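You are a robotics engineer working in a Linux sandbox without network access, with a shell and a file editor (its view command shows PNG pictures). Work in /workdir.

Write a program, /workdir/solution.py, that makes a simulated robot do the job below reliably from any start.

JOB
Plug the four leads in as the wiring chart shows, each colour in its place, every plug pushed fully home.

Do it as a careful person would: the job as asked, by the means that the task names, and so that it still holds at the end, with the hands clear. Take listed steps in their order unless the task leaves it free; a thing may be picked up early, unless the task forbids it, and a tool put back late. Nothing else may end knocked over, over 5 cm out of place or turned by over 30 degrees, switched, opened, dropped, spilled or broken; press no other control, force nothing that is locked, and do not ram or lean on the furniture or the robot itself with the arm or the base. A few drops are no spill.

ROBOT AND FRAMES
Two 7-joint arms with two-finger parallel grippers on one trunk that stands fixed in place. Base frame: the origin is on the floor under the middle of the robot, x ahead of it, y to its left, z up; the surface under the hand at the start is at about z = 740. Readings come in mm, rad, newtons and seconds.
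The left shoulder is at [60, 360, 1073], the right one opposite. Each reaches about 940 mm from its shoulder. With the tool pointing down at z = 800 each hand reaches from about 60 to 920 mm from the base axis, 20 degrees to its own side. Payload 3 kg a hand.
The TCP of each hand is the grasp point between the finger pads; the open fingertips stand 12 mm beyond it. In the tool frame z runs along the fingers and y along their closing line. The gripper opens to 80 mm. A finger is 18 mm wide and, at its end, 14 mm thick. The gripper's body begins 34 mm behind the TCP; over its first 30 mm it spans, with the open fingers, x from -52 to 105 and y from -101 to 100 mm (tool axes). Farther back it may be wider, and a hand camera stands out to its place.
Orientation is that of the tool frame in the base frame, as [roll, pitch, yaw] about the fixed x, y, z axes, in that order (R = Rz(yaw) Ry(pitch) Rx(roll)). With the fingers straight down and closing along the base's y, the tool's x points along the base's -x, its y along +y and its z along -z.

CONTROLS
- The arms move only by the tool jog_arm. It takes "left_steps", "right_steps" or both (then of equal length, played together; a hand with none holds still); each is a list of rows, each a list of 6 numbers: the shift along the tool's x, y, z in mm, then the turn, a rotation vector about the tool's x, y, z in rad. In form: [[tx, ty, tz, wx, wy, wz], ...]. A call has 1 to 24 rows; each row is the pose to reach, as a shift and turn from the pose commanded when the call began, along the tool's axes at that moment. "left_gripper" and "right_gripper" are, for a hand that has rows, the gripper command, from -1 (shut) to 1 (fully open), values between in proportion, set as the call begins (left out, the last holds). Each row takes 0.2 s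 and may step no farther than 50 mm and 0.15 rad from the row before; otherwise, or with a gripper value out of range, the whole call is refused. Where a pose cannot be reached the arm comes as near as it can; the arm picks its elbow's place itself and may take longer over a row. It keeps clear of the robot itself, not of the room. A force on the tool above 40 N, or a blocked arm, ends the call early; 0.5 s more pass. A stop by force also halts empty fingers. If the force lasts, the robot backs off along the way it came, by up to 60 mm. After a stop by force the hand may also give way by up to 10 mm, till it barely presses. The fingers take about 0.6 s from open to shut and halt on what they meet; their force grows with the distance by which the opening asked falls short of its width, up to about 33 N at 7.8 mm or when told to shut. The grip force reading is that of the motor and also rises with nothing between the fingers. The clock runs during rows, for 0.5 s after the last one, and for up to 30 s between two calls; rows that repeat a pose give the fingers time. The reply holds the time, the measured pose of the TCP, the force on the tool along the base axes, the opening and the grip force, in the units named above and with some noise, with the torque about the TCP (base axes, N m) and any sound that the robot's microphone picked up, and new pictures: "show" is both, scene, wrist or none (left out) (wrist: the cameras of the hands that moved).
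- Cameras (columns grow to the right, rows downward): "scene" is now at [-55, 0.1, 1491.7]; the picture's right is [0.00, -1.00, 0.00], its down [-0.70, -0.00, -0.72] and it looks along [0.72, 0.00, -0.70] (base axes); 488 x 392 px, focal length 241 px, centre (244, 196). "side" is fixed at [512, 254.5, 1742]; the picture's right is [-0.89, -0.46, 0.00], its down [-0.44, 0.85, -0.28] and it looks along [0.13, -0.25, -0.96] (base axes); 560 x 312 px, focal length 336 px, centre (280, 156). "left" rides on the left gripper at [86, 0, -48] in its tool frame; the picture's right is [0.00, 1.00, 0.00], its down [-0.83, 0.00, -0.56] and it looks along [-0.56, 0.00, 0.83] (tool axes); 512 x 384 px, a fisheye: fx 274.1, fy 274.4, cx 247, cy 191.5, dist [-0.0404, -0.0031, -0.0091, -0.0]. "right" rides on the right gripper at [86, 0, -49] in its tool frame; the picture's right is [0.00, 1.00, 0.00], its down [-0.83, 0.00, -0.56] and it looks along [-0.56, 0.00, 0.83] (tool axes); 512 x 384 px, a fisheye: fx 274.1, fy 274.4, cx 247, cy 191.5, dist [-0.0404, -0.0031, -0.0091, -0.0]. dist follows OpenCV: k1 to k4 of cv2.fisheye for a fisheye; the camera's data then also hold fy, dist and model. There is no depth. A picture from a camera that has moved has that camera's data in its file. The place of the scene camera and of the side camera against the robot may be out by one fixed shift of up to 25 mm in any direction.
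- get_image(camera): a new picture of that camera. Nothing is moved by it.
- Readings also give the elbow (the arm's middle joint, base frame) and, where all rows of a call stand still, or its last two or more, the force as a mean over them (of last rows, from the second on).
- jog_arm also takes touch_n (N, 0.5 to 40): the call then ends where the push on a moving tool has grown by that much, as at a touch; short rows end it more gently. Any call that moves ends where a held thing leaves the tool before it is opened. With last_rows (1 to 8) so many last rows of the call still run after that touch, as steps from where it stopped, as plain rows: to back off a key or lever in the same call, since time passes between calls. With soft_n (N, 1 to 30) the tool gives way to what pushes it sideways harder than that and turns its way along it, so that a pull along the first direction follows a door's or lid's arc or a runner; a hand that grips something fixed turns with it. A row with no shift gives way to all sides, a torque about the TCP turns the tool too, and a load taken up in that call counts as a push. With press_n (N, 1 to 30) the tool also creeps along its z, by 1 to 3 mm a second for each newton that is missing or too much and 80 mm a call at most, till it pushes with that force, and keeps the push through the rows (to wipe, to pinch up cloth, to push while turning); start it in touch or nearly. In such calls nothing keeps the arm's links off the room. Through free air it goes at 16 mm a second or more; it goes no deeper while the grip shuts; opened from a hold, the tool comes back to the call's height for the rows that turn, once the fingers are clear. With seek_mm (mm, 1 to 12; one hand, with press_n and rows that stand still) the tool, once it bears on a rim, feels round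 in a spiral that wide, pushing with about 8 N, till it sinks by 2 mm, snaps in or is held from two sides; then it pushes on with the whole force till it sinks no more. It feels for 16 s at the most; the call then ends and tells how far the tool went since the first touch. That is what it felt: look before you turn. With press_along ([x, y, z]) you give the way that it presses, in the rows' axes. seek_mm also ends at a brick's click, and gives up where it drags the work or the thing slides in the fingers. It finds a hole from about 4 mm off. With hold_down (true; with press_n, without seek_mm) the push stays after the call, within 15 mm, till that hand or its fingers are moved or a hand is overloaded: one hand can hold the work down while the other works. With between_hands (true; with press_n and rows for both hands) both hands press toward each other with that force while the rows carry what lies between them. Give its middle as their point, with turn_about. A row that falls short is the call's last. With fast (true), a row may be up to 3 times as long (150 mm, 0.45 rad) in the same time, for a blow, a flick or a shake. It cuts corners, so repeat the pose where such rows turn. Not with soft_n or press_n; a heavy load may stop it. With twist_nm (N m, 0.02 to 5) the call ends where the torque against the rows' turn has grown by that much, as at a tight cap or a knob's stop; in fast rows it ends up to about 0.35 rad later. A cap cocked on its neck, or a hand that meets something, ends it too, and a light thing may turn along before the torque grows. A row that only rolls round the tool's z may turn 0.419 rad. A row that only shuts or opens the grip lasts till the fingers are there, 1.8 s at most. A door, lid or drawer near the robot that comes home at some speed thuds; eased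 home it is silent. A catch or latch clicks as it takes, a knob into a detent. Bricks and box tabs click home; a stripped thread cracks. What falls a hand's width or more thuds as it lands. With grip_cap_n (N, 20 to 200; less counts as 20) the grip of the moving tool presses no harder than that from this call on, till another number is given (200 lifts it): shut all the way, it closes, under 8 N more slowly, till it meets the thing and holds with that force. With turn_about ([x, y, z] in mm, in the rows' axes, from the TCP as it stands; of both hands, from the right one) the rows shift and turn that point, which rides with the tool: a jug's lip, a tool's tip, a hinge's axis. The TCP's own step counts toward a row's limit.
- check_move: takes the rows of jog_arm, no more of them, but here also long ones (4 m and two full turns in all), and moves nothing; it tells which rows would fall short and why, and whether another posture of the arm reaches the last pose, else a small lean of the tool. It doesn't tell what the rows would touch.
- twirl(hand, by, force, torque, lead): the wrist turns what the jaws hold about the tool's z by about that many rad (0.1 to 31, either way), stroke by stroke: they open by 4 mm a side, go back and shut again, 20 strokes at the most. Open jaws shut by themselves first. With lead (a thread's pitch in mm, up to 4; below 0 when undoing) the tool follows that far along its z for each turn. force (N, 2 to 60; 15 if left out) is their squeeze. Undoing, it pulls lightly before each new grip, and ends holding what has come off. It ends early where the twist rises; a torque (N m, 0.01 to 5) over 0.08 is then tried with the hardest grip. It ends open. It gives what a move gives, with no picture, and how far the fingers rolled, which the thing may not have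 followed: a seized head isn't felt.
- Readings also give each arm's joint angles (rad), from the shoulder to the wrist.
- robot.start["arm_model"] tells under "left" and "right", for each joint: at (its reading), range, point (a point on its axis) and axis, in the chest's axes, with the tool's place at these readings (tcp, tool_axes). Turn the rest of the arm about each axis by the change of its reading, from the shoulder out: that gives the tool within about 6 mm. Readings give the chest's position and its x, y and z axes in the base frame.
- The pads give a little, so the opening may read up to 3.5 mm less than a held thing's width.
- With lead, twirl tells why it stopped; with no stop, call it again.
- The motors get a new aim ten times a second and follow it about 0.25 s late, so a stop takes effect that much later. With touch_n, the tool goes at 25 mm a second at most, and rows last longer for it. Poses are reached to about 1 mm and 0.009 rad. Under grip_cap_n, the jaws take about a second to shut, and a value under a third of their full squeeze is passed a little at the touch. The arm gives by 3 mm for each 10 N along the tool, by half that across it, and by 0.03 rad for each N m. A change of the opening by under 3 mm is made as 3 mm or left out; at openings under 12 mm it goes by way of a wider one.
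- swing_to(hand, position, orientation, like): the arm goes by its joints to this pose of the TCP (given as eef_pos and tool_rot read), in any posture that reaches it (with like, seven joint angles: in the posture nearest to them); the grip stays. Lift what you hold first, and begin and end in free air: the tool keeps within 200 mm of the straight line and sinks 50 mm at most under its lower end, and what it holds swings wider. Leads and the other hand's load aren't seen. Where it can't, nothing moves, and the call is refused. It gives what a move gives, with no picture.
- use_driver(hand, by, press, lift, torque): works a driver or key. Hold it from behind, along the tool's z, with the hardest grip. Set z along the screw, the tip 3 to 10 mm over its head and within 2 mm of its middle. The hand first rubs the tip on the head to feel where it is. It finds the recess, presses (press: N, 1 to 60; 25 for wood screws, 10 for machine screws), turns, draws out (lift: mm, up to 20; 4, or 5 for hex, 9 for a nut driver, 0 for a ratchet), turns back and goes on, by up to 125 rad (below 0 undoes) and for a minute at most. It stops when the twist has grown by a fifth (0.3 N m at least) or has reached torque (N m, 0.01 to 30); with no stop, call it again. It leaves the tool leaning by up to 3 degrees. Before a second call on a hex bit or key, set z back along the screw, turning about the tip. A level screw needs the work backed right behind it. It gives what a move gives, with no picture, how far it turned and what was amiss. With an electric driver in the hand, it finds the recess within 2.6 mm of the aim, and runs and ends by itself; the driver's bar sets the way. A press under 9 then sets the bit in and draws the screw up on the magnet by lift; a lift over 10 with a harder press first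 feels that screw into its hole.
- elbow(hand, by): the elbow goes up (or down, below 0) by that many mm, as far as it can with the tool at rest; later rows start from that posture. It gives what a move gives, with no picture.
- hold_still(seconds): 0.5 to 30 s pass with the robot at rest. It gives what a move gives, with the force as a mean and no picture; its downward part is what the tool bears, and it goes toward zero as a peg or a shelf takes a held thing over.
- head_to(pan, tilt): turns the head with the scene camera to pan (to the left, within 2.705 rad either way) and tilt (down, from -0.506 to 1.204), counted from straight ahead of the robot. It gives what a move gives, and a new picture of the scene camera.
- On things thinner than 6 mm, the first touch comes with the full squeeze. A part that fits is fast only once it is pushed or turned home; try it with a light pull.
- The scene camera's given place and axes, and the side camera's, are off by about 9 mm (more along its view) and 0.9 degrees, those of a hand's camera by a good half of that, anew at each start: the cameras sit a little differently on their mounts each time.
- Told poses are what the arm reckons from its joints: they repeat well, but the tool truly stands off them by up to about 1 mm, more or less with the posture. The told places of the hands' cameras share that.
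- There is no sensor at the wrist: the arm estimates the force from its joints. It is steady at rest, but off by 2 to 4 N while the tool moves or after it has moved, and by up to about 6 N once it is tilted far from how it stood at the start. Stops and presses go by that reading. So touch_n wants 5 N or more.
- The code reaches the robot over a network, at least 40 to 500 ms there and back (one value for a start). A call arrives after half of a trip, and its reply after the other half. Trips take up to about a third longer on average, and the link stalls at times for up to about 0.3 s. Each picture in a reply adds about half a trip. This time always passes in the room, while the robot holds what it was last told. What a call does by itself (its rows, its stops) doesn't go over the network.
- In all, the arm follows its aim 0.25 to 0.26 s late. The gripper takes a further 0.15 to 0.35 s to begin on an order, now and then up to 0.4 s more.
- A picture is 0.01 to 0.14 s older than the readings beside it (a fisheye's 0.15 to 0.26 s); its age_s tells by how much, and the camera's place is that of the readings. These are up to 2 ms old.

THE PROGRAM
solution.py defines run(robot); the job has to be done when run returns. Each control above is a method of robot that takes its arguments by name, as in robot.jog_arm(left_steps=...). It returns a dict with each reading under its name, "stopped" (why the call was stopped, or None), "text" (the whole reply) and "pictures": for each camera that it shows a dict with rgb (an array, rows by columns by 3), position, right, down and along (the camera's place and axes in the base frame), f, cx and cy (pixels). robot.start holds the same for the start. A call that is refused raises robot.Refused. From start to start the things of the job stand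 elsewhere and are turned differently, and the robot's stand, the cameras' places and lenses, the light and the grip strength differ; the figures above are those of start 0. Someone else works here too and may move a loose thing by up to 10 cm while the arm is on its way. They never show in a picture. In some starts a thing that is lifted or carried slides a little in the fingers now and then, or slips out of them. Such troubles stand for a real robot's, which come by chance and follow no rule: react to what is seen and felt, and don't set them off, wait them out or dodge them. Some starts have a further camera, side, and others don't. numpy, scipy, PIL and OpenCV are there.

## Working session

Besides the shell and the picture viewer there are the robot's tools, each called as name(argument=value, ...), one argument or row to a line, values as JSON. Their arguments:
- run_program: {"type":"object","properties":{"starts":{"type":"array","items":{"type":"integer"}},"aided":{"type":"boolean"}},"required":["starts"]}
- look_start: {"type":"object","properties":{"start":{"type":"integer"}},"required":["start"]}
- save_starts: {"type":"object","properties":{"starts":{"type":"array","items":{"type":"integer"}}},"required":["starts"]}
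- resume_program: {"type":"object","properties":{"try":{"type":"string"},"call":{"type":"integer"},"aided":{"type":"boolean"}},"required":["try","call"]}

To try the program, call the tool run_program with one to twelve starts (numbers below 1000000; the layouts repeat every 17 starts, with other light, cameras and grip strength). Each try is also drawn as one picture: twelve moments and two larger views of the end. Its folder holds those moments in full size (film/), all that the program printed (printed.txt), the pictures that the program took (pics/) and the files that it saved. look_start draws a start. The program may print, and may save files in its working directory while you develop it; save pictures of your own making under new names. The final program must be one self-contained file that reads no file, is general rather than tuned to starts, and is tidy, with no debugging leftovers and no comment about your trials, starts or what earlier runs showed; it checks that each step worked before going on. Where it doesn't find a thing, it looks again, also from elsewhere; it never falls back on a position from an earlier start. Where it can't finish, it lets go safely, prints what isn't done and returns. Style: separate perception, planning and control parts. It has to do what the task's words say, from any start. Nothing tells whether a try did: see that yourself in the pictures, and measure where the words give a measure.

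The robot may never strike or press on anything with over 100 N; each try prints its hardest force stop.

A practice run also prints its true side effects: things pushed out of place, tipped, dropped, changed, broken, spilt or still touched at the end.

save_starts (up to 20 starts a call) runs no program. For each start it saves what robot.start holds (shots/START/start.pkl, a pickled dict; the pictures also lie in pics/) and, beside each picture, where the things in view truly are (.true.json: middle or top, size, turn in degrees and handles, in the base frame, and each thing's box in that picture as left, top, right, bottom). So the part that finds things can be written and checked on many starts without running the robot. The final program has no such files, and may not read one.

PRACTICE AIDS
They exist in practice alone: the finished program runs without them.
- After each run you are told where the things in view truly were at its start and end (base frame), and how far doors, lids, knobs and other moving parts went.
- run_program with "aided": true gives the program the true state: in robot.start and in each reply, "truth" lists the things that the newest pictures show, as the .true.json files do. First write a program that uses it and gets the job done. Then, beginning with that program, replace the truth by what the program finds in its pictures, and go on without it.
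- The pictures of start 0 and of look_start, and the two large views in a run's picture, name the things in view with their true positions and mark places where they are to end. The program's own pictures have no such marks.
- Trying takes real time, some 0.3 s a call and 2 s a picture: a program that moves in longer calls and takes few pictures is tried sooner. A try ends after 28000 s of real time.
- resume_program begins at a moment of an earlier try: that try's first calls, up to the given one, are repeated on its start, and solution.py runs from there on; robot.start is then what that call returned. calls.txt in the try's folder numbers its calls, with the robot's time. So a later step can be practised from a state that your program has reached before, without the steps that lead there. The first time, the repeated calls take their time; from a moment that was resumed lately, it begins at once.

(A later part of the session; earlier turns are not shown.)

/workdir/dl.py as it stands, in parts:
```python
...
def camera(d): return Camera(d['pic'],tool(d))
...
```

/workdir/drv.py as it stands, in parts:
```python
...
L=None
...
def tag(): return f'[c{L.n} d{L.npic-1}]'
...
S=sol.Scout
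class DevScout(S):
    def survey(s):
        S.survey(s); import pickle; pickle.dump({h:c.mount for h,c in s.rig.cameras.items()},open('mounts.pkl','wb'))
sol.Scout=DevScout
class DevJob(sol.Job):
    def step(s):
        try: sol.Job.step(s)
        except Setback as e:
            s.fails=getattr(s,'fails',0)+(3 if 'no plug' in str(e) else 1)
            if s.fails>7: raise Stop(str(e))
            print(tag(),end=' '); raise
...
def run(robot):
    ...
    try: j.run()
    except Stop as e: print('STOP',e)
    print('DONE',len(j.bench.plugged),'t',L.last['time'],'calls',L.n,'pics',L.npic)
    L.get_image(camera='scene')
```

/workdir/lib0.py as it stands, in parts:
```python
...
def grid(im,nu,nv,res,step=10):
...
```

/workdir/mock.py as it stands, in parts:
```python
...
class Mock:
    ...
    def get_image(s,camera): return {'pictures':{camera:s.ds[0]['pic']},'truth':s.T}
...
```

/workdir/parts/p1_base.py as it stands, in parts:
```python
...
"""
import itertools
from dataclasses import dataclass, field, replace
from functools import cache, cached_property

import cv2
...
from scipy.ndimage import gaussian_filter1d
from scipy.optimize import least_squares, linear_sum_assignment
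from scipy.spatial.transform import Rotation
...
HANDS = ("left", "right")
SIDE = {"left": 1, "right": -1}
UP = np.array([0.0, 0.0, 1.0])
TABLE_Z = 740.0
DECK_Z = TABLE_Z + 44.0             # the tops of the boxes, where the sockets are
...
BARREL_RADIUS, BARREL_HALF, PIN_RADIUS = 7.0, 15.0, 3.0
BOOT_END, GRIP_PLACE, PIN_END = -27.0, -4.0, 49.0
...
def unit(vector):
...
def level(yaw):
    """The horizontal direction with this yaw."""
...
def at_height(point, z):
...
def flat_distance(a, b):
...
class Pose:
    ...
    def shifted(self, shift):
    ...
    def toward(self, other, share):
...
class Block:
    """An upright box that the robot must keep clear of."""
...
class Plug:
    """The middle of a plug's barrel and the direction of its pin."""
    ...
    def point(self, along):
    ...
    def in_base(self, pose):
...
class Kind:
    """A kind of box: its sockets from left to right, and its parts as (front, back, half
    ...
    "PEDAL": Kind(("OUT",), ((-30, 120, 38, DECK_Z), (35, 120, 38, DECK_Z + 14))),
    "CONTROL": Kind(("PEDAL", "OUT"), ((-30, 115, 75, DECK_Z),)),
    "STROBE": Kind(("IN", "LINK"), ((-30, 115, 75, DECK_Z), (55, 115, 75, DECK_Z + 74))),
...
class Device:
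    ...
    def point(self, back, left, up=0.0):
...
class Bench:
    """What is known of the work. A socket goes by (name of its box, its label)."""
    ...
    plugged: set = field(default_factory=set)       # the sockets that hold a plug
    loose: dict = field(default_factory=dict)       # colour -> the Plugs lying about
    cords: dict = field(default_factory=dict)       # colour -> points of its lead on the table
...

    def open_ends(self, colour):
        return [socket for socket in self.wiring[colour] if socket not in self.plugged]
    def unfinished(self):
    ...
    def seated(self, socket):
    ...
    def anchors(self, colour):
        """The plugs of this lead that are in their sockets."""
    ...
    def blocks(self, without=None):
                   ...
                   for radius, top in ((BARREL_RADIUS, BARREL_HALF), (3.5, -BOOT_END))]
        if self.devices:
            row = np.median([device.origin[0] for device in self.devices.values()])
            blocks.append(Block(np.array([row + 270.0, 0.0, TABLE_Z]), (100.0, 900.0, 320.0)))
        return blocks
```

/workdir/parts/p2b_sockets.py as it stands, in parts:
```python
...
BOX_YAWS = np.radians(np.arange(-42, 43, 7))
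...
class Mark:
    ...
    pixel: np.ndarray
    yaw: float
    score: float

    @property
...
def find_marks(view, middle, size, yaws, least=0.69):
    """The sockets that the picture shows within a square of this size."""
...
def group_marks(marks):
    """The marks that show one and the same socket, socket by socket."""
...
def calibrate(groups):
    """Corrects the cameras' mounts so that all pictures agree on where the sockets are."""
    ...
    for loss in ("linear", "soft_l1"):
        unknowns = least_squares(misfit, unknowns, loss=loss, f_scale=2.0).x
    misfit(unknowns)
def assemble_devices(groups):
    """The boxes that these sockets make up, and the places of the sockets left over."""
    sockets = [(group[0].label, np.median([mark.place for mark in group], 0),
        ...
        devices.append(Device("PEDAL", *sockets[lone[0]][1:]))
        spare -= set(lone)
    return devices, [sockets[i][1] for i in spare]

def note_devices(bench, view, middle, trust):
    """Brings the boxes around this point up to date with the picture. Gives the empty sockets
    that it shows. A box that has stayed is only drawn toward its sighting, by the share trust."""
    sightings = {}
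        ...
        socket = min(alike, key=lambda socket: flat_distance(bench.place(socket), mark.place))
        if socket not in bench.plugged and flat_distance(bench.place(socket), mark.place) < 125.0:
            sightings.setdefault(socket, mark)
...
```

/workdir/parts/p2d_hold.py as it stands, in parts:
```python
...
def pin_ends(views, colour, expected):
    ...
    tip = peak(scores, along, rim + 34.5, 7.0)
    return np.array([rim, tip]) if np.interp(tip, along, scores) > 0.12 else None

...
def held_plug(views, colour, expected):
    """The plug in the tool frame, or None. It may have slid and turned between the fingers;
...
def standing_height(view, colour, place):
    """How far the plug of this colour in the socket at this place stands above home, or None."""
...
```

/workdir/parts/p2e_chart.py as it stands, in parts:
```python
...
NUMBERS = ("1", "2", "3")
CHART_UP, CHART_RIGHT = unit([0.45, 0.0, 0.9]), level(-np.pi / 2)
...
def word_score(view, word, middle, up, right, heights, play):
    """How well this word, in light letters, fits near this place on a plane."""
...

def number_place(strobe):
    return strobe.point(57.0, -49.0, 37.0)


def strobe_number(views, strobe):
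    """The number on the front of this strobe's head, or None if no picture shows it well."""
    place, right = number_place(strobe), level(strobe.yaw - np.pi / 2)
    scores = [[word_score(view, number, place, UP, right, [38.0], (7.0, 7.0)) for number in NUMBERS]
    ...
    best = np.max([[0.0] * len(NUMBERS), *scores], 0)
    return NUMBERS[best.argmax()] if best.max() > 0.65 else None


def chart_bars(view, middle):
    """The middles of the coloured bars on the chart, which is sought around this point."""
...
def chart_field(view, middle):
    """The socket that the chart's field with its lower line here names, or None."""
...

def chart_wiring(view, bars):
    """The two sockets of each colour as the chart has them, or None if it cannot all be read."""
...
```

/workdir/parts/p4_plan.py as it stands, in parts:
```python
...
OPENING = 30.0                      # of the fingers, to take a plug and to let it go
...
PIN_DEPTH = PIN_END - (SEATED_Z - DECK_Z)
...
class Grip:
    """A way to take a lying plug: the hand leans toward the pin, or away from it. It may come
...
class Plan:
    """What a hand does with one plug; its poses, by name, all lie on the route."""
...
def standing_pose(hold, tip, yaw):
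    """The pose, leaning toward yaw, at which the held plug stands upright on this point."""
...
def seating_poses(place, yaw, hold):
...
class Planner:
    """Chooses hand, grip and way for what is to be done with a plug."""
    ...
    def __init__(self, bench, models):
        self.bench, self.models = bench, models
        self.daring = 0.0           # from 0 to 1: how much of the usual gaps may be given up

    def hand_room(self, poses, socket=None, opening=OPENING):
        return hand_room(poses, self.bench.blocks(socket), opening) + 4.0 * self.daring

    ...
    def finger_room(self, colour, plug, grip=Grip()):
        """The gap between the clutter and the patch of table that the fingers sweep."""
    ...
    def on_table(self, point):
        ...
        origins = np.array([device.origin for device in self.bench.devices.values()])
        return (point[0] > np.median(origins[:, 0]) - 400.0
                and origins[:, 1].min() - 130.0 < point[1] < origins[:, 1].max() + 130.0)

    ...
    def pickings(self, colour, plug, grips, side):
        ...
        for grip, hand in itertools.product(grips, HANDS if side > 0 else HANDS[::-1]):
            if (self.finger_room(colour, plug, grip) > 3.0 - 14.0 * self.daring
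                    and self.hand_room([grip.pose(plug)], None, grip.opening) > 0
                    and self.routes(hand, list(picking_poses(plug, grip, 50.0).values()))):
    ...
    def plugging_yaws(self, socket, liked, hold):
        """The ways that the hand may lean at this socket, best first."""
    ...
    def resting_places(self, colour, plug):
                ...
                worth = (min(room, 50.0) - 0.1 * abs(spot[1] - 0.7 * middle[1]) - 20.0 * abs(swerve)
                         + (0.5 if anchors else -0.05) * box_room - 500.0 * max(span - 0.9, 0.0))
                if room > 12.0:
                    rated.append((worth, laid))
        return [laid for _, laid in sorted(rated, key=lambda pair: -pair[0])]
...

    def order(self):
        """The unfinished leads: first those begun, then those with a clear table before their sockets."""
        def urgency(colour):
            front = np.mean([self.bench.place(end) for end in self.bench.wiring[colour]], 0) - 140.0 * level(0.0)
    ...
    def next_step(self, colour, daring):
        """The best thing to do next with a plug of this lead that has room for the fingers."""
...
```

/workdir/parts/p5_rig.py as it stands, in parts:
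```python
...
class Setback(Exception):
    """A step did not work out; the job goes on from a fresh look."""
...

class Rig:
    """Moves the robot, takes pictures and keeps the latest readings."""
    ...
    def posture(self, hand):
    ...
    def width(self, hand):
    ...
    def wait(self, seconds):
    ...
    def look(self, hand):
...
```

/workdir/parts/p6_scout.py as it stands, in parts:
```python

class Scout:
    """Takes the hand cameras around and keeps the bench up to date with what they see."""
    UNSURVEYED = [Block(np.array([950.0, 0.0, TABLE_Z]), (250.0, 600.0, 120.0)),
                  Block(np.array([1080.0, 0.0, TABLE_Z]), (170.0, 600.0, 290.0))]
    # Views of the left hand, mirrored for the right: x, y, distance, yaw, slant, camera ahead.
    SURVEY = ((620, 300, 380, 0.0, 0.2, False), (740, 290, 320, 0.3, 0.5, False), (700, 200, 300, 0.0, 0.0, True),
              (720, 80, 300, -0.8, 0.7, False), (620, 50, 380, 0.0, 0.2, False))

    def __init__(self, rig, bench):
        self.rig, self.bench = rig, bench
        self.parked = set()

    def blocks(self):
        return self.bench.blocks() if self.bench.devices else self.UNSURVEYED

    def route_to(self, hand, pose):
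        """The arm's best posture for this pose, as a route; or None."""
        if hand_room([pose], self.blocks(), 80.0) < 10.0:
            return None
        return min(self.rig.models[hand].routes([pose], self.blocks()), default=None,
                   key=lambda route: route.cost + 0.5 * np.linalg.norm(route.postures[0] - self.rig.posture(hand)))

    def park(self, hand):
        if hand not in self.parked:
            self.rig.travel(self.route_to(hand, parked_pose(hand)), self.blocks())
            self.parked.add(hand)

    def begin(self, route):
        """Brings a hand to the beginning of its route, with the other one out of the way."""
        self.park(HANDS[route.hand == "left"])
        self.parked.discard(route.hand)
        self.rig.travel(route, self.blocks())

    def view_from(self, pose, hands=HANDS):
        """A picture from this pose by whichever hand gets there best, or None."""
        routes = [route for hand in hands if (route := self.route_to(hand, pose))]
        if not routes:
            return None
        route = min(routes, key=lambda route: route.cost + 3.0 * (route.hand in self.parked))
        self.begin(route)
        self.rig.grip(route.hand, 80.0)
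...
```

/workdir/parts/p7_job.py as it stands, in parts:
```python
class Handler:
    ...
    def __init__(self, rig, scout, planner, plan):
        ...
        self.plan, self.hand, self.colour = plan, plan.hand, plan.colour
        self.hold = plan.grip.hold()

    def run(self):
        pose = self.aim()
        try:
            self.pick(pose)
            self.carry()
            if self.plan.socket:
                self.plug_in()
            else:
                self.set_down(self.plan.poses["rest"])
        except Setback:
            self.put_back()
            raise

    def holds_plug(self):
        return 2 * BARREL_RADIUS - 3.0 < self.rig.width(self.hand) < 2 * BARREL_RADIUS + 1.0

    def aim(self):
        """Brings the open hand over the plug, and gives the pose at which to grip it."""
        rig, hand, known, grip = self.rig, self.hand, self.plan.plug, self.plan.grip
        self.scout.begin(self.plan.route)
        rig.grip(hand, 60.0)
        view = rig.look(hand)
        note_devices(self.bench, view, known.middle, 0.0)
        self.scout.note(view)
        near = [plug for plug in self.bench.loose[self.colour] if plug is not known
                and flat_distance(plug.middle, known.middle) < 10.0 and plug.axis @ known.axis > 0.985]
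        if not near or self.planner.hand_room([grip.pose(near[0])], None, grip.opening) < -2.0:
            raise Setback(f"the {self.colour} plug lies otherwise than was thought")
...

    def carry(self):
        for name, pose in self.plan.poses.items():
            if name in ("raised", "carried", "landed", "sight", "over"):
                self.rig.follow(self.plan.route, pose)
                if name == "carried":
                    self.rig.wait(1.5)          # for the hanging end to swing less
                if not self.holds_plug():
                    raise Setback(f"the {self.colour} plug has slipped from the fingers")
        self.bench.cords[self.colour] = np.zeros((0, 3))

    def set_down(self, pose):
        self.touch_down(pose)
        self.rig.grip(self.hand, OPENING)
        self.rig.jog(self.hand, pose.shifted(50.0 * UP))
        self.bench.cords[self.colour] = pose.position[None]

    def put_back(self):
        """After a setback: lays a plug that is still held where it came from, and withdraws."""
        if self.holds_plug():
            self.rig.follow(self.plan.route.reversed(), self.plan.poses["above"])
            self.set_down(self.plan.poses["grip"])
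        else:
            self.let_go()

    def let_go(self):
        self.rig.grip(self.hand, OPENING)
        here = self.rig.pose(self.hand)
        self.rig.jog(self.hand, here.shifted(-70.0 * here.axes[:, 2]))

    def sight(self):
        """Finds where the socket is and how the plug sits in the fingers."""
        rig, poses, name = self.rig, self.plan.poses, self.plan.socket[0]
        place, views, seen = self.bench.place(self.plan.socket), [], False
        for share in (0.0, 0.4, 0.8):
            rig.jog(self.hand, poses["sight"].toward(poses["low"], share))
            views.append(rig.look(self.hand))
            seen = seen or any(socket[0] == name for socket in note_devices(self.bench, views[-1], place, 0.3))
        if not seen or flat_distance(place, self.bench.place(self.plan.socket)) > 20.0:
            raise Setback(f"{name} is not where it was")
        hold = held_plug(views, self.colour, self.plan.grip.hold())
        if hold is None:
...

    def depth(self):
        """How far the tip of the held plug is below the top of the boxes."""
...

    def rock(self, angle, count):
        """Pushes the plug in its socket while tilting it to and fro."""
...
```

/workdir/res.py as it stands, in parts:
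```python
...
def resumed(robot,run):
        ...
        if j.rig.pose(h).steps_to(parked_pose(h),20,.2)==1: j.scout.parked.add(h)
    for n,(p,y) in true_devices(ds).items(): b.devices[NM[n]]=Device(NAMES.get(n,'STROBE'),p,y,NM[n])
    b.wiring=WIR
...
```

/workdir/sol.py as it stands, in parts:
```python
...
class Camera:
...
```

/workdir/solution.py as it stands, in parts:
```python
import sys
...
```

```bash
cd /workdir && python3 - <<'EOF'
p='parts/p2e_chart.py'; s=open(p).read()
a=s.index('def chart_wiring')
s=s[:a]+'''def chart_fields(view, bars):
    """The sockets named in those fields, by (colour, side), that are near enough to be read."""
    places = {(colour, side): bar + side * 139.0 * CHART_RIGHT for colour, bar in bars.items() for side in (-1, 1)}
    return {key: socket for key, place in places.items()
            if np.linalg.norm(place - view.position) < 400.0 and (socket := chart_field(view, place))}
'''
s=s.replace('''def number_place(strobe):
    return strobe.point(57.0, -49.0, 37.0)


''','').replace('place, right = number_place(strobe), level','place, right = strobe.point(57.0, -49.0, 37.0), level').replace('best.max() > 0.65','best.max() > 0.75')
open(p,'w').write(s)

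p='parts/p1_base.py'; s=open(p).read()
s=s.replace('import itertools\n','import itertools\nfrom collections import Counter\nfrom contextlib import suppress\n').replace('least_squares, linear_sum_assignment','least_squares')
s=s.replace('''    "CONTROL": Kind(("PEDAL", "OUT"), ((-30, 115, 75, DECK_Z),)),''','''    "CONTROL": Kind(("PEDAL", "OUT"), ((-30, 115, 75, DECK_Z), (42, 90, 60, DECK_Z + 14))),''')
s=s.replace('''    yaw: float
    name: str = ""
''','''    yaw: float
''')
s=s.replace('''    loose: dict = field''','''    proud: dict = field(default_factory=dict)       # socket -> how far its plug may be from home
    loose: dict = field''')
s=s.replace('''    def open_ends(self''','''    def middle(self):
        """The middle of the row of sockets."""
        origins = np.array([device.origin for device in self.devices.values()])
        return np.array([np.median(origins[:, 0]), (origins[:, 1].min() + origins[:, 1].max()) / 2, DECK_Z])

    def colour_of(self, socket):
        return next(colour for colour, ends in self.wiring.items() if socket in ends)

    def open_ends(self''')
s=s.replace('''        if self.devices:
            row = np.median([device.origin[0] for device in self.devices.values()])
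            blocks.append(Block(np.array([row + 270.0, 0.0, TABLE_Z]), (100.0, 900.0, 320.0)))
        return blocks
''','''        return blocks + [Block(np.array([self.middle()[0] + 270.0, 0.0, TABLE_Z]), (100.0, 900.0, 320.0))]
''')
open(p,'w').write(s)

p='parts/p2b_sockets.py'; s=open(p).read()
s=s.replace('''"""The boxes that these sockets make up, and the places of the sockets left over."""''','''"""The boxes that these sockets make up."""''')
s=s.replace('''        spare -= set(lone)
    return devices, [sockets[i][1] for i in spare]''','''    return devices''')
s=s.replace('''Gives the empty sockets
    that it shows. A box''','''Gives the sockets that
    it shows. A box''')
s=s.replace('''        if socket not in bench.plugged and flat_distance(bench.place(socket), mark.place) < 125.0:''','''        blur = 15.0 if socket in bench.plugged else 0.0     # a plug hides the socket's ring
        if blur <= flat_distance(bench.place(socket), mark.place) < 125.0:''')
open(p,'w').write(s)

p='parts/p4_plan.py'; s=open(p).read()
s=s.replace('''        self.daring = 0.0           # from 0 to 1: how much of the usual gaps may be given up
''','''        self.daring = 0.0           # from 0 to 1: how much of the usual gaps may be given up
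        self.failures = Counter()   # by (colour, grip, hand)
        self.laid = []              # the (colour, place) of every plug that has been moved
''')
s=s.replace('''            if (self.finger_room(colour, plug, grip) > 3.0 - 14.0 * self.daring
''','''            if (self.failures[colour, grip, hand] < 2
                    and self.finger_room(colour, plug, grip) > 3.0 - 14.0 * self.daring
''')
s=s.replace('''        return (point[0] > np.median(origins[:, 0]) - 400.0
''','''        return (point[0] > self.bench.middle()[0] - 400.0
''')
s=s.replace('''                         + (0.5 if anchors else -0.05) * box_room - 500.0 * max(span - 0.9, 0.0))
''','''                         + (0.5 if anchors else -0.05) * box_room - 500.0 * max(span - 0.9, 0.0)
                         - 25.0 * sum(own == colour and flat_distance(place, spot) < 60.0 for own, place in self.laid))
''')
s=s.replace('''    def order(self):
        """The unfinished leads: first those begun, then those with a clear table before their sockets."""
''','''    def reseating(self, socket):
        """A plan that grips the plug which stands in this socket, to push it home; or None."""
        place, hold = self.bench.place(socket), Grip().hold()
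        plug = Plug(self.bench.seated(socket).point(-self.bench.proud[socket]), -UP)

        def candidates():
            for yaw, hand in itertools.product(self.plugging_yaws(socket, 0.0, hold), HANDS):
                grip = standing_pose(hold, plug.point(PIN_END), yaw)
                poses = {"look": grip.shifted(-70.0 * grip.axes[:, 2]), "grip": grip,
                         "seat": seating_poses(place, yaw, hold)["seat"]}
                yield Plan(self.bench.colour_of(socket), plug, Grip(), poses, socket), hand

        self.daring = 0.5
        return self.best(candidates())

    def order(self):
        """The unfinished leads: first those begun, then those with a clear table before their sockets."""
''')
open(p,'w').write(s)

p='parts/p2d_hold.py'; s=open(p).read()
s=s.replace('''    return np.array([rim, tip]) if np.interp(tip, along, scores) > 0.12 else None''','''    on_pin = np.abs(along - rim - 22.0) < 8.0
    shade = np.mean([view.sample(tint(view, colour), grid[on_pin]) for view, grid in zip(views, grids)], 0)
    is_cord = shade[:, max(column - 12, 0):column + 13].max(1).mean() > 0.5
    return np.array([rim, tip]) if np.interp(tip, along, scores) > 0.12 and not is_cord else None''')
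s+='''

PROUD = 5.0                         # a plug that seems to stand higher than this is not home
'''
open(p,'w').write(s)

open('parts/p6_scout.py','w').write('''

class Scout:
    """Takes the hand cameras around and keeps the bench up to date with what they see."""
    UNSURVEYED = [Block(np.array([950.0, 0.0, TABLE_Z]), (250.0, 600.0, 120.0)),
                  Block(np.array([1080.0, 0.0, TABLE_Z]), (170.0, 600.0, 290.0))]
    # Views of the left hand, mirrored for the right: x, y, distance, yaw, slant, camera ahead.
    SURVEY = ((620, 300, 380, 0.0, 0.2, False), (740, 290, 320, 0.3, 0.5, False), (700, 200, 300, 0.0, 0.0, True),
              (720, 80, 300, -0.8, 0.7, False), (620, 50, 380, 0.0, 0.2, False))
    # Views of the chart: distance, how far to the left of its middle, slant.
    READING = ((460, 0, 1.0), (310, 90, 1.0), (310, -90, 1.0), (300, 140, 0.8), (300, -140, 0.8),
               (330, 0, 0.9), (270, 100, 1.1), (270, -100, 1.1))

    def __init__(self, rig, bench):
        self.rig, self.bench = rig, bench
        self.parked = set()

    def blocks(self):
        return self.bench.blocks() if self.bench.wiring else self.UNSURVEYED

    def route_to(self, hand, pose):
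        """The arm's best posture for this pose, as a route; or None."""
        if hand_room([pose], self.blocks(), 80.0) < 10.0:
            return None
        return min(self.rig.models[hand].routes([pose], self.blocks()), default=None,
                   key=lambda route: route.cost + 0.5 * np.linalg.norm(route.postures[0] - self.rig.posture(hand)))

    def park(self, hand):
        if hand not in self.parked:
            self.rig.travel(self.route_to(hand, parked_pose(hand)), self.blocks())
            self.parked.add(hand)

    def begin(self, route):
        """Brings a hand to the beginning of its route, with the other one out of the way."""
        self.park(HANDS[route.hand == "left"])
        self.parked.discard(route.hand)
        self.rig.travel(route, self.blocks())

    def view_from(self, pose, hands=HANDS):
        """A picture from this pose by whichever hand gets there best, or None."""
        routes = [route for hand in hands if (route := self.route_to(hand, pose))]
        for route in sorted(routes, key=lambda route: route.cost + 3.0 * (route.hand in self.parked)):
            with suppress(Setback):
                self.begin(route)
                self.rig.grip(route.hand, 80.0)
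                return self.rig.look(route.hand)
        return None

    def survey(self):
        """Finds the boxes and the leads, and reads the chart."""
        bench, wiring = self.bench, None
        for shift in ((0.0, 0.0), (50.0, 60.0), (-40.0, -40.0)):
            views = self.find_devices(*shift)
            wiring = wiring or bench.devices and self.read_chart()
            if wiring and all(name in bench.devices for ends in wiring.values() for name, _ in ends):
                bench.wiring = wiring
                for view in sorted(views, key=lambda view: -view.axes[2, 2]):
                    self.note(view)
                return
        raise Setback("not all boxes were found" if wiring else "the chart could not be read")

    def find_devices(self, ahead, aside):
        """Looks over the table, calibrates the cameras and notes the boxes. Gives the views."""
        views, marks = [], []
        for hand, (x, y, distance, yaw, slant, camera_ahead) in itertools.product(HANDS[::-1], self.SURVEY):
            target = np.array([x + ahead, SIDE[hand] * (y + aside), DECK_Z])
            view = self.view_from(viewing_pose(target, distance, SIDE[hand] * yaw, slant, camera_ahead), [hand])
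            if view is not None:
                if view.camera.cast is None:
                    view.camera.cast = table_cast(view, target - 60.0 * level(0.0))
                views.append(view)
                marks += find_marks(view, np.array([770.0 + ahead, target[1], 0.0]), 640.0, BOX_YAWS)
        groups = group_marks(marks)
        if groups:
            calibrate(groups)
        self.bench.devices = {device_name(views, device): device for device in assemble_devices(groups)}
        return views

    def read_chart(self):
        """The two sockets of each colour, as the chart behind the boxes has them; or None."""
        middle, fields = at_height(self.bench.middle() + 230.0 * level(0.0), TABLE_Z + 155.0), {}
        for distance, left, slant in self.READING:
            view = self.view_from(viewing_pose(middle - left * CHART_RIGHT, distance, 0.0, slant))
            bars = chart_bars(view, middle) if view is not None else {}
            if len(bars) == len(COLOURS):
                middle = np.mean(list(bars.values()), 0) + 25.0 * CHART_UP
                fields |= chart_fields(view, bars)
            if len(set(fields.values())) == 2 * len(COLOURS):
                return {colour: (fields[colour, -1], fields[colour, 1]) for colour in COLOURS}
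        return None

    def note(self, view):
        note_leads(self.bench, view, self.bench.unfinished())

    def search(self, colour):
        """Looks for the loose plugs of a lead, first where they are likely and then all over the table."""
        bench = self.bench
        targets = [anchor.middle - 110.0 * level(0.0) for anchor in bench.anchors(colour)]
        targets += [np.median(bench.cords[colour], 0)] if len(bench.cords[colour]) else []
        looks = list(itertools.product(targets, (0.0, 0.7, -0.7)))
        looks += [(bench.middle() + [-back, left, 0.0], 0.0) for back in (150.0, 330.0) for left in (390, 130, -130, -390)]
        for target, yaw in looks:
            view = self.view_from(viewing_pose(at_height(target, TABLE_Z), 300.0, yaw, 0.35))
            if view is not None:
                note_devices(bench, view, target, 0.0)
                self.note(view)
                if bench.loose[colour]:
                    return

    def locate(self, name):
        """Looks for a box around the place where it was last seen."""
        for yaw, slant in ((0.0, 0.4), (0.6, 0.6), (-0.6, 0.6)):
            origin = self.bench.devices[name].origin
            view = self.view_from(viewing_pose(origin, 300.0, yaw, slant))
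            if view is not None and any(socket[0] == name for socket in note_devices(self.bench, view, origin, 1.0)):
                return

    def inspect(self, colour):
        """Looks whether the plugs of a lead still stand in their sockets, and are home."""
        bench = self.bench
        heights = {socket: [] for socket in bench.wiring[colour] if socket in bench.plugged}
        for yaw in (0.0, 0.5, -0.5):
            doubtful = [socket for socket, seen in heights.items() if min(seen, default=np.inf) > PROUD]
            if not doubtful:
                break
            middle = np.mean([bench.seated(socket).middle for socket in doubtful], 0)
            view = self.view_from(viewing_pose(middle, 240.0, yaw, 0.95))
            if view is not None:
                note_devices(bench, view, middle, 0.0)
                for socket in doubtful:
                    height = standing_height(view, colour, bench.place(socket))
                    heights[socket] += [height] if height is not None else []
        for socket, seen in heights.items():
            if not seen:
                bench.plugged.discard(socket)
                bench.proud.pop(socket, None)
            elif min(seen) > PROUD:
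                bench.proud[socket] = np.median(seen)
''')
p='parts/p2e_chart.py'; s=open(p).read()
a=s.index('def strobe_number'); b=s.index('def chart_bars')
s=s[:a]+'''def device_name(views, device):
    """The name of a box, as on the chart. A strobe has its number on the front of its head."""
    if device.kind != "STROBE":
        return device.kind
    place, right = device.point(57.0, -49.0, 37.0), level(device.yaw - np.pi / 2)
    scores = [[word_score(view, number, place, UP, right, [38.0], (7.0, 7.0)) for number in NUMBERS]
              for view in views if unit(place - view.position) @ level(device.yaw) > 0.3]
    best = np.max([[0.0] * len(NUMBERS), *scores], 0)
    return f"STROBE {NUMBERS[best.argmax()]}" if best.max() > 0.75 else "STROBE"


'''+s[b:]
open(p,'w').write(s)

p='parts/p7_job.py'; s=open(p).read()
a=s.index('    def run(self):'); b=s.index('    def aim(self')
s=s[:a]+'''    def run(self):
        key = self.colour, self.plan.grip, self.hand
        self.planner.failures[key] += 1
        pose = self.aim()
        self.planner.failures[key] += 1
        try:
            self.pick(pose)
            self.carry()
            if self.plan.socket:
                self.plug_in()
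            else:
                self.set_down(self.plan.poses["rest"])
                self.planner.laid.append((self.colour, self.plan.poses["rest"].position))
        except Setback:
            self.put_back()
            raise
        self.planner.failures.clear()

    def holds_plug(self):
        return 2 * BARREL_RADIUS - 3.0 < self.rig.width(self.hand) < 2 * BARREL_RADIUS + 1.5

    def socket_shift(self):
        """How far the socket has been found to lie from where it was planned."""
        planned = self.plan.grip.hold().in_base(self.plan.poses["seat"]).middle
        return at_height(self.bench.place(self.plan.socket) - planned, 0.0)

'''+s[b:]
s=s.replace('''        self.scout.note(view)
        near =''','''        self.scout.note(view)
        if self.plan.socket and np.linalg.norm(self.socket_shift()) > 15.0:
            raise Setback(f"{self.plan.socket[0]} has been moved")
        near =''')
a=s.index('    def carry(self'); b=s.index('    def depth(self')
s=s[:a]+'''    def carry(self):
        for name, pose in self.plan.poses.items():
            if name in ("raised", "carried", "landed", "sight", "over"):
                self.bench.cords[self.colour] = at_height(pose.position, LYING_Z)[None]
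                self.rig.follow(self.plan.route, pose)
                if name == "carried":
                    self.rig.wait(1.5)          # for the hanging end to swing less
                if not self.holds_plug():
                    raise Setback(f"the {self.colour} plug has slipped from the fingers")

    def set_down(self, pose):
        self.touch_down(pose)
        self.rig.grip(self.hand, OPENING)
        self.rig.jog(self.hand, pose.shifted(50.0 * UP))
        self.bench.cords[self.colour] = at_height(pose.position, LYING_Z)[None]

    def put_back(self):
        """After a setback: lays what is still held where it came from, and withdraws."""
        if 2.0 < self.rig.width(self.hand) < OPENING - 5.0:
            with suppress(Setback):
                self.rig.follow(self.plan.route.reversed(), self.plan.poses["above"])
                self.set_down(self.plan.poses["grip"])
                return
        self.let_go()

    def let_go(self):
        self.rig.grip(self.hand, OPENING)
        here = self.rig.pose(self.hand)
        self.rig.line(self.hand, here.shifted(-70.0 * here.axes[:, 2]))

    def look_at_socket(self, pose, views):
        """Adds a picture from this pose, which goes with the socket. Tells if it shows the box."""
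        self.rig.jog(self.hand, pose.shifted(self.socket_shift()))
        if not self.holds_plug():
            raise Setback(f"the {self.colour} plug has slipped from the fingers")
        views.append(self.rig.look(self.hand))
        seen = note_devices(self.bench, views[-1], self.bench.place(self.plan.socket), 0.3)
        return any(name == self.plan.socket[0] for name, _ in seen)

    def sight(self):
        """Finds where the socket is and how the plug sits in the fingers."""
        first, last, views = self.plan.poses["sight"], self.plan.poses["low"], []
        if not any(self.look_at_socket(first.shifted(np.array(shift)), views)
                   for shift in ((0, 0, 0), (-20, 35, 15), (-20, -35, 15), (-40, 0, 50))):
            raise Unseen(self.plan.socket[0])
        for share in (0.4, 0.8):
            self.look_at_socket(first.toward(last, share), views)
        hold = held_plug(views[-3:], self.colour, self.plan.grip.hold())
        if hold is None:
            raise Setback(f"the {self.colour} plug does not sit well in the fingers")
        self.hold = hold

'''+s[b:]
a=s.index('    def rock(self')
s=s[:a]+'''    def rock(self, angle, count, force):
        """Pushes the plug in its socket while tilting it to and fro."""
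        rows = np.outer(angle * np.sin(np.linspace(0.0, 2 * np.pi, count + 1)[1:]), np.eye(6)[4])
        pivot = self.hold.point(PIN_END - self.depth() / 2)
        self.rig.press(self.hand, rows, force, self.hold.axis, turn_about=pivot.tolist())

    def push(self):
        seat = self.rig.pose(self.hand).shifted((self.depth() - PIN_DEPTH - 9.0) * UP)
        self.rig.line(self.hand, seat, step=2.0, touch_n=self.PUSH + 3.0)

    def push_home(self):
        """Pushes, and frees the plug if it binds. Tells whether it was heard to snap in."""
        self.push()
        for angle in (0.0, 0.08, 0.0, 0.12):
            if self.snapped() or self.depth() > PIN_DEPTH + 3.0:
                break
            if angle:
                self.rock(angle, 24, self.PUSH)
            else:
                self.rig.press(self.hand, np.zeros((1, 6)), self.PUSH, self.hold.axis, seek_mm=3.0)
        if self.snapped():
            self.rock(0.02, 10, self.PUSH - 4.0)
        return self.snapped()

    def snapped(self):
        return self.rig.snaps > self.snaps

    def lift_out(self):
        """Draws the plug out of its socket. Tells whether it came without a pull."""
        free = self.rig.pose(self.hand).shifted((self.depth() + 12.0) * UP)
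        self.rig.line(self.hand, self.rig.pose(self.hand))
        return not self.rig.line(self.hand, free, step=3.0, touch_n=6.0)["stopped"]

    def plug_in(self):
        socket = self.plan.socket
        for miss in (0.0, -4.0, 4.0):
            self.sight()
            if self.enter(miss) and self.push_home() or not self.lift_out():
                break
        else:
            raise Setback(f"the {self.colour} plug does not go into {' '.join(socket)}")
        if not self.snapped():
            self.push()
            self.bench.proud[socket] = max(PIN_DEPTH - self.depth(), 0.0)
        self.bench.plugged.add(socket)
        self.bench.cords[self.colour] = np.zeros((0, 3))
        self.leave()

    def leave(self):
        """Lets go of the plug in its socket, and looks whether it stands there and is home."""
        self.let_go()
        height = standing_height(self.rig.look(self.hand), self.colour, self.bench.place(self.plan.socket))
        if height is None or height > PROUD:
            self.scout.inspect(self.colour)

    def reseat(self):
        """Takes a new grip on the plug that stands in the socket, and pushes it again."""
        self.scout.begin(self.plan.route)
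        self.rig.grip(self.hand, OPENING)
        try:
            self.rig.jog(self.hand, self.plan.poses["grip"], step=8.0)
            self.rig.grip(self.hand, 0.0)
            if self.holds_plug():
                self.push()
                self.rock(0.04, 16, self.PUSH)
        finally:
            self.leave()


class Job:
    """Goes on with the best step that is open, until all plugs are in and have been looked over."""
    MOST_STEPS = 45

    def __init__(self, robot):
        self.rig = Rig(robot)
        self.bench = Bench()
        self.scout = Scout(self.rig, self.bench)
        self.planner = Planner(self.bench, self.rig.models)
        self.steps = 0

    def handler(self, plan):
        return Handler(self.rig, self.scout, self.planner, plan)

    def choose(self):
        for daring, colour in itertools.product((0.0, 0.5, 1.0), self.planner.order()):
            if not self.bench.loose[colour] and not daring:
                self.scout.search(colour)
            plan = self.planner.next_step(colour, daring)
            if plan is not None:
                return plan
        return None

    def step(self):
        if self.bench.proud:
            socket = next(iter(self.bench.proud))
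            plan = self.planner.reseating(socket)
            del self.bench.proud[socket]
            if plan is not None:
                self.handler(plan).reseat()
        elif (plan := self.choose()) is not None:
            self.handler(plan).run()
        else:
            self.steps += 10
            self.planner.failures.clear()
            for colour in self.bench.unfinished():
                self.bench.loose[colour] = []
            raise Setback("no plug can be taken")

    def work(self):
        while (self.bench.unfinished() or self.bench.proud) and self.steps < self.MOST_STEPS:
            self.steps += 1
            try:
                self.step()
            except Setback as setback:
                print(f"Setback: {setback}")
                if isinstance(setback, Unseen):
                    self.scout.locate(setback.name)

    def faults(self):
        bench = self.bench
        return ([f"no {colour} plug is in {' '.join(end)}" for colour in bench.wiring for end in bench.open_ends(colour)]
                + [f"the plug in {' '.join(socket)} is not fully home" for socket in bench.proud])

    def run(self):
        try:
            self.scout.survey()
            for _ in range(3):
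                self.work()
                for colour in self.bench.wiring:
                    self.scout.inspect(colour)
                if not self.faults():
                    break
            faults = self.faults()
        except Setback as setback:
            faults = [f"no lead is plugged in, for {setback}"]
        for hand in HANDS:
            with suppress(Setback):
                self.scout.park(hand)
        print("Not done: " + "; ".join(faults) if faults else "All leads are plugged in as the chart shows.")


def run(robot):
    Job(robot).run()
'''
s=s.replace('''        self.hold = plan.grip.hold()

''','''        self.hold = plan.grip.hold()
        self.snaps = rig.snaps

''',1)
open(p,'w').write(s)
p='parts/p5_rig.py'; s=open(p).read()
s=s.replace('''class Rig:''','''class Unseen(Setback):
    """A box was not seen in its place."""

    def __init__(self, name):
        super().__init__(f"{name} is not where it was")
        self.name = name


class Rig:''')
open(p,'w').write(s)

p='drv.py'; s=open(p).read()
s=s.replace('''        S.survey(s); import pickle;''','''        S.survey(s); print(tag(),'wiring ok',s.bench.wiring==WIR,sorted(s.bench.devices,key=lambda n:-s.bench.devices[n].origin[1])==['PEDAL','CONTROL','STROBE 1','STROBE 2','STROBE 3']); import pickle;''')
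s=s.replace('''sol.Scout=DevScout''','''sol.Scout=DevScout
SH=sol.standing_height; HS=[]
def sh(v,c,p):
    r=SH(v,c,p); HS.append(None if r is None else round(float(r),1)); return r
sol.standing_height=sh''')
s=s.replace("if s.fails>7:","if s.fails>9:")
s=s.replace("    print('DONE'","    print('heights',HS)\n    print('DONE'")
open(p,'w').write(s)
for p in ('tb.py','rb.py','res.py','ev_leads.py'):
    s=open(p).read(); s=s.replace(",p,y,NM[n])",",p,y)"); open(p,'w').write(s)
EOF
bash use_drv.sh; cat parts/p7_job.py | sed -n 1,12p
```

```text
class Handler:
    """Carries out one plan: takes the plug up and plugs it in, or lays it elsewhere."""
    PUSH = 25.0                     # N

    def __init__(self, rig, scout, planner, plan):
        self.rig, self.scout, self.planner, self.bench = rig, scout, planner, planner.bench
        self.plan, self.hand, self.colour = plan, plan.hand, plan.colour
        self.hold = plan.grip.hold()
        self.snaps = rig.snaps
```

```bash
cd /workdir && python3 - <<'EOF'
s=open('drv.py').read()
s=s.replace("L=None\n","""L=None
import builtins
def print(*a,**k):
    with open('diag.txt','a') as f: builtins.print(*a,**k,file=f)
def both(*a): print(*a); builtins.print(*a)
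sol.print=both
""",1)
s=s.replace("print('DONE'","both('DONE'").replace("print('STOP'","both('STOP'")
s=s.replace("    L.get_image(camera='scene')","    L.get_image(camera='scene')")
open('drv.py','w').write(s)
EOF
bash use_drv.sh
```

```text
(no output)
```

run_program(
  starts=[1,2,3,8,10,13],
  aided=true,
)

```text
start 1: the program ran to its end; ended at 734 s after 423 calls; force stops 2, the hardest at 40 N; side effects: none; picture: runs/021_start1/film.png
truly, at the start (base frame, mm): yellow lead middle [458.0, 153.0, 743.0]; yellow plug middle [561.0, 199.0, 747.0], turned -98.0 degrees; yellow plug middle [545.0, 80.0, 747.0], turned -98.0 degrees; red lead middle [406.0, -360.0, 743.0]; red plug middle [474.0, -270.0, 747.0], turned -69.0 degrees; red plug middle [517.0, -382.0, 747.0], turned -69.0 degrees; blue lead middle [513.0, 348.0, 743.0]; blue plug middle [620.0, 385.0, 747.0], turned -103.0 degrees; blue plug middle [592.0, 268.0, 747.0], turned -103.0 degrees; green lead middle [496.0, -118.0, 743.0]; green plug middle [604.0, -85.0, 747.0], turned -105.0 degrees; green plug middle [572.0, -201.0, 747.0], turned -105.0 degrees; second strobe middle [760.0, -168.0, 799.0], turned -90.0 degrees; strobe controller middle [751.0, 213.0, 762.0], turned -91.0 degrees; foot switch middle [760.0, 366.0, 768.0], turned -68.0 degrees; first strobe middle [750.0, 27.0, 799.0], turned -79.0 degrees
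truly, at the end (base frame, mm): yellow lead middle [737.0, 284.0, 875.0]; yellow plug middle [721.0, 350.0, 792.0], turned 108.0 degrees; yellow plug middle [709.0, 253.0, 792.0], turned -59.0 degrees; red lead middle [691.0, 93.0, 827.0]; red plug middle [708.0, 173.0, 792.0], turned 146.0 degrees; red plug middle [700.0, 59.0, 792.0], turned 81.0 degrees; blue lead middle [744.0, -60.0, 840.0]; blue plug middle [716.0, -20.0, 792.0], turned 95.0 degrees; blue plug middle [717.0, -129.0, 792.0], turned -38.0 degrees; green lead middle [713.0, -236.0, 832.0]; green plug middle [717.0, -209.0, 792.0], turned 109.0 degrees; green plug middle [701.0, -324.0, 792.0], turned 25.0 degrees
Setback: the RED plug lies otherwise than was thought
Setback: the RED plug lies otherwise than was thought
Setback: the RED plug lies otherwise than was thought
Setback: the RED plug lies otherwise than was thought
All leads are plugged in as the chart shows.
DONE 8 t 733.8 calls 422 pics 89

start 2: the program ran to its end; ended at 1564 s after 856 calls; force stops 0; side effects: none; picture: runs/021_start2/film.png
truly, at the start (base frame, mm): yellow lead middle [534.0, 0.0, 743.0]; yellow plug middle [617.0, 76.0, 747.0], turned -79.0 degrees; yellow plug middle [639.0, -42.0, 747.0], turned -79.0 degrees; red lead middle [538.0, -414.0, 743.0]; red plug middle [621.0, -338.0, 747.0], turned -79.0 degrees; red plug middle [643.0, -456.0, 747.0], turned -79.0 degrees; blue lead middle [505.0, 251.0, 743.0]; blue plug middle [613.0, 284.0, 747.0], turned -105.0 degrees; blue plug middle [582.0, 168.0, 747.0], turned -105.0 degrees; green lead middle [475.0, -182.0, 743.0]; green plug middle [515.0, -76.0, 747.0], turned -53.0 degrees; green plug middle [588.0, -172.0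, 747.0], turned -53.0 degrees; second strobe middle [802.0, -215.0, 799.0], turned -90.0 degrees; strobe controller middle [788.0, 168.0, 762.0], turned -88.0 degrees; third strobe middle [816.0, -409.0, 799.0], turned -122.0 degrees; first strobe middle [814.0, -33.0, 799.0], turned -101.0 degrees
truly, at the end (base frame, mm): yellow lead middle [766.0, 288.0, 831.0]; yellow plug middle [795.0, 304.0, 792.0], turned 104.0 degrees; yellow plug middle [744.0, 206.0, 792.0], turned 29.0 degrees; red lead middle [780.0, 64.0, 885.0]; red plug middle [780.0, 14.0, 792.0], turned 138.0 degrees; red plug middle [747.0, 126.0, 792.0], turned 97.0 degrees; blue lead middle [734.0, -216.0, 795.0]; blue plug middle [760.0, -175.0, 792.0], turned 57.0 degrees; blue plug middle [721.0, -115.0, 747.0], turned -169.0 degrees; green lead middle [775.0, -273.0, 835.0]; green plug middle [802.0, -352.0, 792.0], turned -110.0 degrees; green plug middle [760.0, -255.0, 792.0], turned 85.0 degrees
Setback: the YELLOW plug lies otherwise than was thought
Setback: the YELLOW plug lies otherwise than was thought
Setback: the YELLOW plug lies otherwise than was thought
Setback: the YELLOW plug lies otherwise than was thought
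Setback: the YELLOW plug lies otherwise than was thought
Setback: the YELLOW plug lies otherwise than was thought
Setback: the YELLOW plug lies otherwise than was thought
STOP no plug can be taken
DONE 7 t 1563.2 calls 855 pics 217

start 3: the program ran to its end; ended at 623 s after 397 calls; force stops 2, the hardest at 40 N; side effects: none; picture: runs/021_start3/film.png
truly, at the start (base frame, mm): yellow lead middle [512.0, 23.0, 743.0]; yellow plug middle [558.0, 126.0, 747.0], turned -56.0 degrees; yellow plug middle [625.0, 26.0, 747.0], turned -56.0 degrees; red lead middle [490.0, -270.0, 744.0]; red plug middle [596.0, -232.0, 747.0], turned -104.0 degrees; red plug middle [570.0, -349.0, 747.0], turned -102.0 degrees; blue lead middle [501.0, 229.0, 743.0]; blue plug middle [543.0, 334.0, 747.0], turned -54.0 degrees; blue plug middle [614.0, 237.0, 747.0], turned -54.0 degrees; green lead middle [482.0, -161.0, 745.0]; green plug middle [517.0, -54.0, 747.0], turned -51.0 degrees; green plug middle [594.0, -147.0, 747.0], turned -50.0 degrees; second strobe middle [752.0, -165.0, 799.0], turned -90.0 degrees; third strobe middle [780.0, -343.0, 799.0], turned -90.0 degrees; first strobe middle [767.0, 19.0, 799.0], turned -105.0 degrees; strobe controller middle [778.0, 209.0, 762.0], turned -95.0 degrees
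truly, at the end (base frame, mm): yellow lead middle [760.0, 300.0, 887.0]; yellow plug middle [739.0, 252.0, 792.0], turned 120.0 degrees; yellow plug middle [763.0, 366.0, 792.0], turned 58.0 degrees; red lead middle [729.0, 155.0, 834.0]; red plug middle [732.0, 173.0, 792.0], turned 120.0 degrees; red plug middle [737.0, 69.0, 792.0], turned 33.0 degrees; blue lead middle [745.0, -59.0, 841.0]; blue plug middle [716.0, -8.0, 792.0], turned 91.0 degrees; blue plug middle [710.0, -125.0, 792.0], turned -54.0 degrees; green lead middle [701.0, -239.0, 839.0]; green plug middle [710.0, -205.0, 792.0], turned 127.0 degrees; green plug middle [737.0, -304.0, 792.0], turned 60.0 degrees
Setback: the GREEN plug lies otherwise than was thought
Setback: the RED plug lies otherwise than was thought
Setback: the BLUE plug lies otherwise than was thought
Setback: there is no free way for the left arm
All leads are plugged in as the chart shows.
DONE 8 t 622.8 calls 396 pics 91

start 8: the program ran to its end; ended at 679 s after 391 calls; force stops 1, the hardest at 40 N; side effects: none; picture: runs/021_start8/film.png
truly, at the start (base frame, mm): yellow lead middle [490.0, 117.0, 743.0]; yellow plug middle [603.0, 124.0, 747.0], turned -118.0 degrees; yellow plug middle [546.0, 19.0, 747.0], turned -118.0 degrees; red lead middle [435.0, -366.0, 743.0]; red plug middle [520.0, -292.0, 747.0], turned -81.0 degrees; red plug middle [538.0, -411.0, 747.0], turned -81.0 degrees; blue lead middle [512.0, 252.0, 743.0]; blue plug middle [593.0, 331.0, 747.0], turned -78.0 degrees; blue plug middle [618.0, 214.0, 747.0], turned -78.0 degrees; green lead middle [482.0, -82.0, 743.0]; green plug middle [593.0, -60.0, 747.0], turned -111.0 degrees; green plug middle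 [550.0, -173.0, 747.0], turned -111.0 degrees; second strobe middle [735.0, -154.0, 799.0], turned -86.0 degrees; foot switch middle [761.0, 363.0, 768.0], turned -92.0 degrees; strobe controller middle [768.0, 219.0, 762.0], turned -95.0 degrees; third strobe middle [789.0, -342.0, 799.0], turned -95.0 degrees
truly, at the end (base frame, mm): yellow lead middle [757.0, 301.0, 871.0]; yellow plug middle [719.0, 364.0, 792.0], turned 106.0 degrees; yellow plug middle [729.0, 263.0, 792.0], turned -68.0 degrees; red lead middle [732.0, 100.0, 819.0]; red plug middle [742.0, 68.0, 792.0], turned 48.0 degrees; red plug middle [722.0, 183.0, 792.0], turned -82.0 degrees; blue lead middle [698.0, -73.0, 879.0]; blue plug middle [740.0, -12.0, 792.0], turned 91.0 degrees; blue plug middle [690.0, -117.0, 792.0], turned -70.0 degrees; green lead middle [710.0, -222.0, 831.0]; green plug middle [750.0, -299.0, 792.0], turned -81.0 degrees; green plug middle [695.0, -197.0, 792.0], turned 85.0 degrees
All leads are plugged in as the chart shows.
DONE 8 t 678.6 calls 390 pics 83

start 10: the program ran to its end; ended at 927 s after 461 calls; force stops 0; side effects: none; picture: runs/021_start10/film.png
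truly, at the start (base frame, mm): yellow lead middle [552.0, 20.0, 743.0]; yellow plug middle [638.0, 93.0, 747.0], turned -81.0 degrees; yellow plug middle [656.0, -26.0, 747.0], turned -81.0 degrees; red lead middle [521.0, -300.0, 743.0]; red plug middle [634.0, -304.0, 747.0], turned -124.0 degrees; red plug middle [567.0, -403.0, 747.0], turned -124.0 degrees; blue lead middle [507.0, 267.0, 743.0]; blue plug middle [618.0, 291.0, 747.0], turned -110.0 degrees; blue plug middle [577.0, 178.0, 747.0], turned -110.0 degrees; green lead middle [485.0, -118.0, 743.0]; green plug middle [589.0, -71.0, 747.0], turned -98.0 degrees; green plug middle [572.0, -190.0, 747.0], turned -98.0 degrees; second strobe middle [822.0, -204.0, 799.0], turned -83.0 degrees; third strobe middle [826.0, -409.0, 799.0], turned -93.0 degrees
truly, at the end (base frame, mm): yellow lead middle [795.0, 266.0, 818.0]; yellow plug middle [770.0, 317.0, 792.0], turned 112.0 degrees; yellow plug middle [780.0, 212.0, 792.0], turned -55.0 degrees; red lead middle [777.0, 108.0, 830.0]; red plug middle [778.0, 133.0, 792.0], turned 128.0 degrees; red plug middle [776.0, 24.0, 792.0], turned 20.0 degrees; blue lead middle [756.0, -134.0, 876.0]; blue plug middle [768.0, -56.0, 792.0], turned 89.0 degrees; blue plug middle [775.0, -170.0, 792.0], turned -73.0 degrees; green lead middle [777.0, -277.0, 833.0]; green plug middle [784.0, -249.0, 792.0], turned 127.0 degrees; green plug middle [786.0, -367.0, 792.0], turned 53.0 degrees
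Setback: the BLUE plug lies otherwise than was thought
Setback: the BLUE plug lies otherwise than was thought
Setback: there is no free way for the left arm
Setback: there is no free way for the left arm
Not done: the plug in CONTROL OUT is not fully home
DONE 8 t 925.9 calls 460 pics 98

start 13: the program ran to its end; ended at 276 s after 127 calls; force stops 0; side effects: none; picture: runs/021_start13/film.png
truly, at the start (base frame, mm): yellow lead middle [482.0, 270.0, 743.0]; yellow plug middle [595.0, 265.0, 747.0], turned -125.0 degrees; yellow plug middle [526.0, 166.0, 747.0], turned -125.0 degrees; red lead middle [468.0, -173.0, 743.0]; red plug middle [572.0, -130.0, 747.0], turned -99.0 degrees; red plug middle [553.0, -248.0, 747.0], turned -99.0 degrees; blue lead middle [469.0, 419.0, 743.0]; blue plug middle [576.0, 455.0, 747.0], turned -103.0 degrees; blue plug middle [548.0, 339.0, 747.0], turned -103.0 degrees; green lead middle [447.0, -25.0, 743.0]; green plug middle [501.0, 75.0, 747.0], turned -60.0 degrees; green plug middle [560.0, -30.0, 747.0], turned -60.0 degrees; second strobe middle [742.0, -65.0, 799.0], turned -91.0 degrees; third strobe middle [786.0, -240.0, 799.0], turned -86.0 degrees; first strobe middle [758.0, 115.0, 799.0], turned -101.0 degrees; strobe controller middle [743.0, 318.0, 762.0], turned -91.0 degrees
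truly, at the end (base frame, mm): yellow lead middle [482.0, 270.0, 743.0]; yellow plug middle [595.0, 265.0, 747.0], turned -125.0 degrees; yellow plug middle [526.0, 166.0, 747.0], turned -125.0 degrees; red lead middle [468.0, -173.0, 743.0]; red plug middle [572.0, -130.0, 747.0], turned -99.0 degrees; red plug middle [553.0, -248.0, 747.0], turned -99.0 degrees; blue lead middle [704.0, -67.0, 811.0]; blue plug middle [700.0, -24.0, 792.0], turned 87.0 degrees; blue plug middle [587.0, -50.0, 753.0], turned -103.0 degrees; green lead middle [447.0, -25.0, 743.0]; green plug middle [501.0, 75.0, 747.0], turned -60.0 degrees; green plug middle [560.0, -29.0, 747.0], turned -60.0 degrees; second strobe middle [742.0, -65.0, 799.0], turned -91.0 degrees; first strobe middle [758.0, 115.0, 799.0], turned -101.0 degrees; third strobe middle [786.0, -240.0, 799.0], turned -86.0 degrees; wiring chart middle [938.0, 105.0, 882.0], turned -88.0 degrees
Setback: the BLUE plug lies otherwise than was thought
Setback: the BLUE plug lies otherwise than was thought
Setback: the BLUE plug lies otherwise than was thought
Setback: the BLUE plug lies otherwise than was thought
Setback: the BLUE plug lies otherwise than was thought
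Setback: the BLUE plug lies otherwise than was thought
Setback: the BLUE plug lies otherwise than was thought
Setback: the BLUE plug lies otherwise than was thought
Setback: the BLUE plug lies otherwise than was thought
STOP the BLUE plug has been moved
DONE 1 t 274.2 calls 126 pics 32
```

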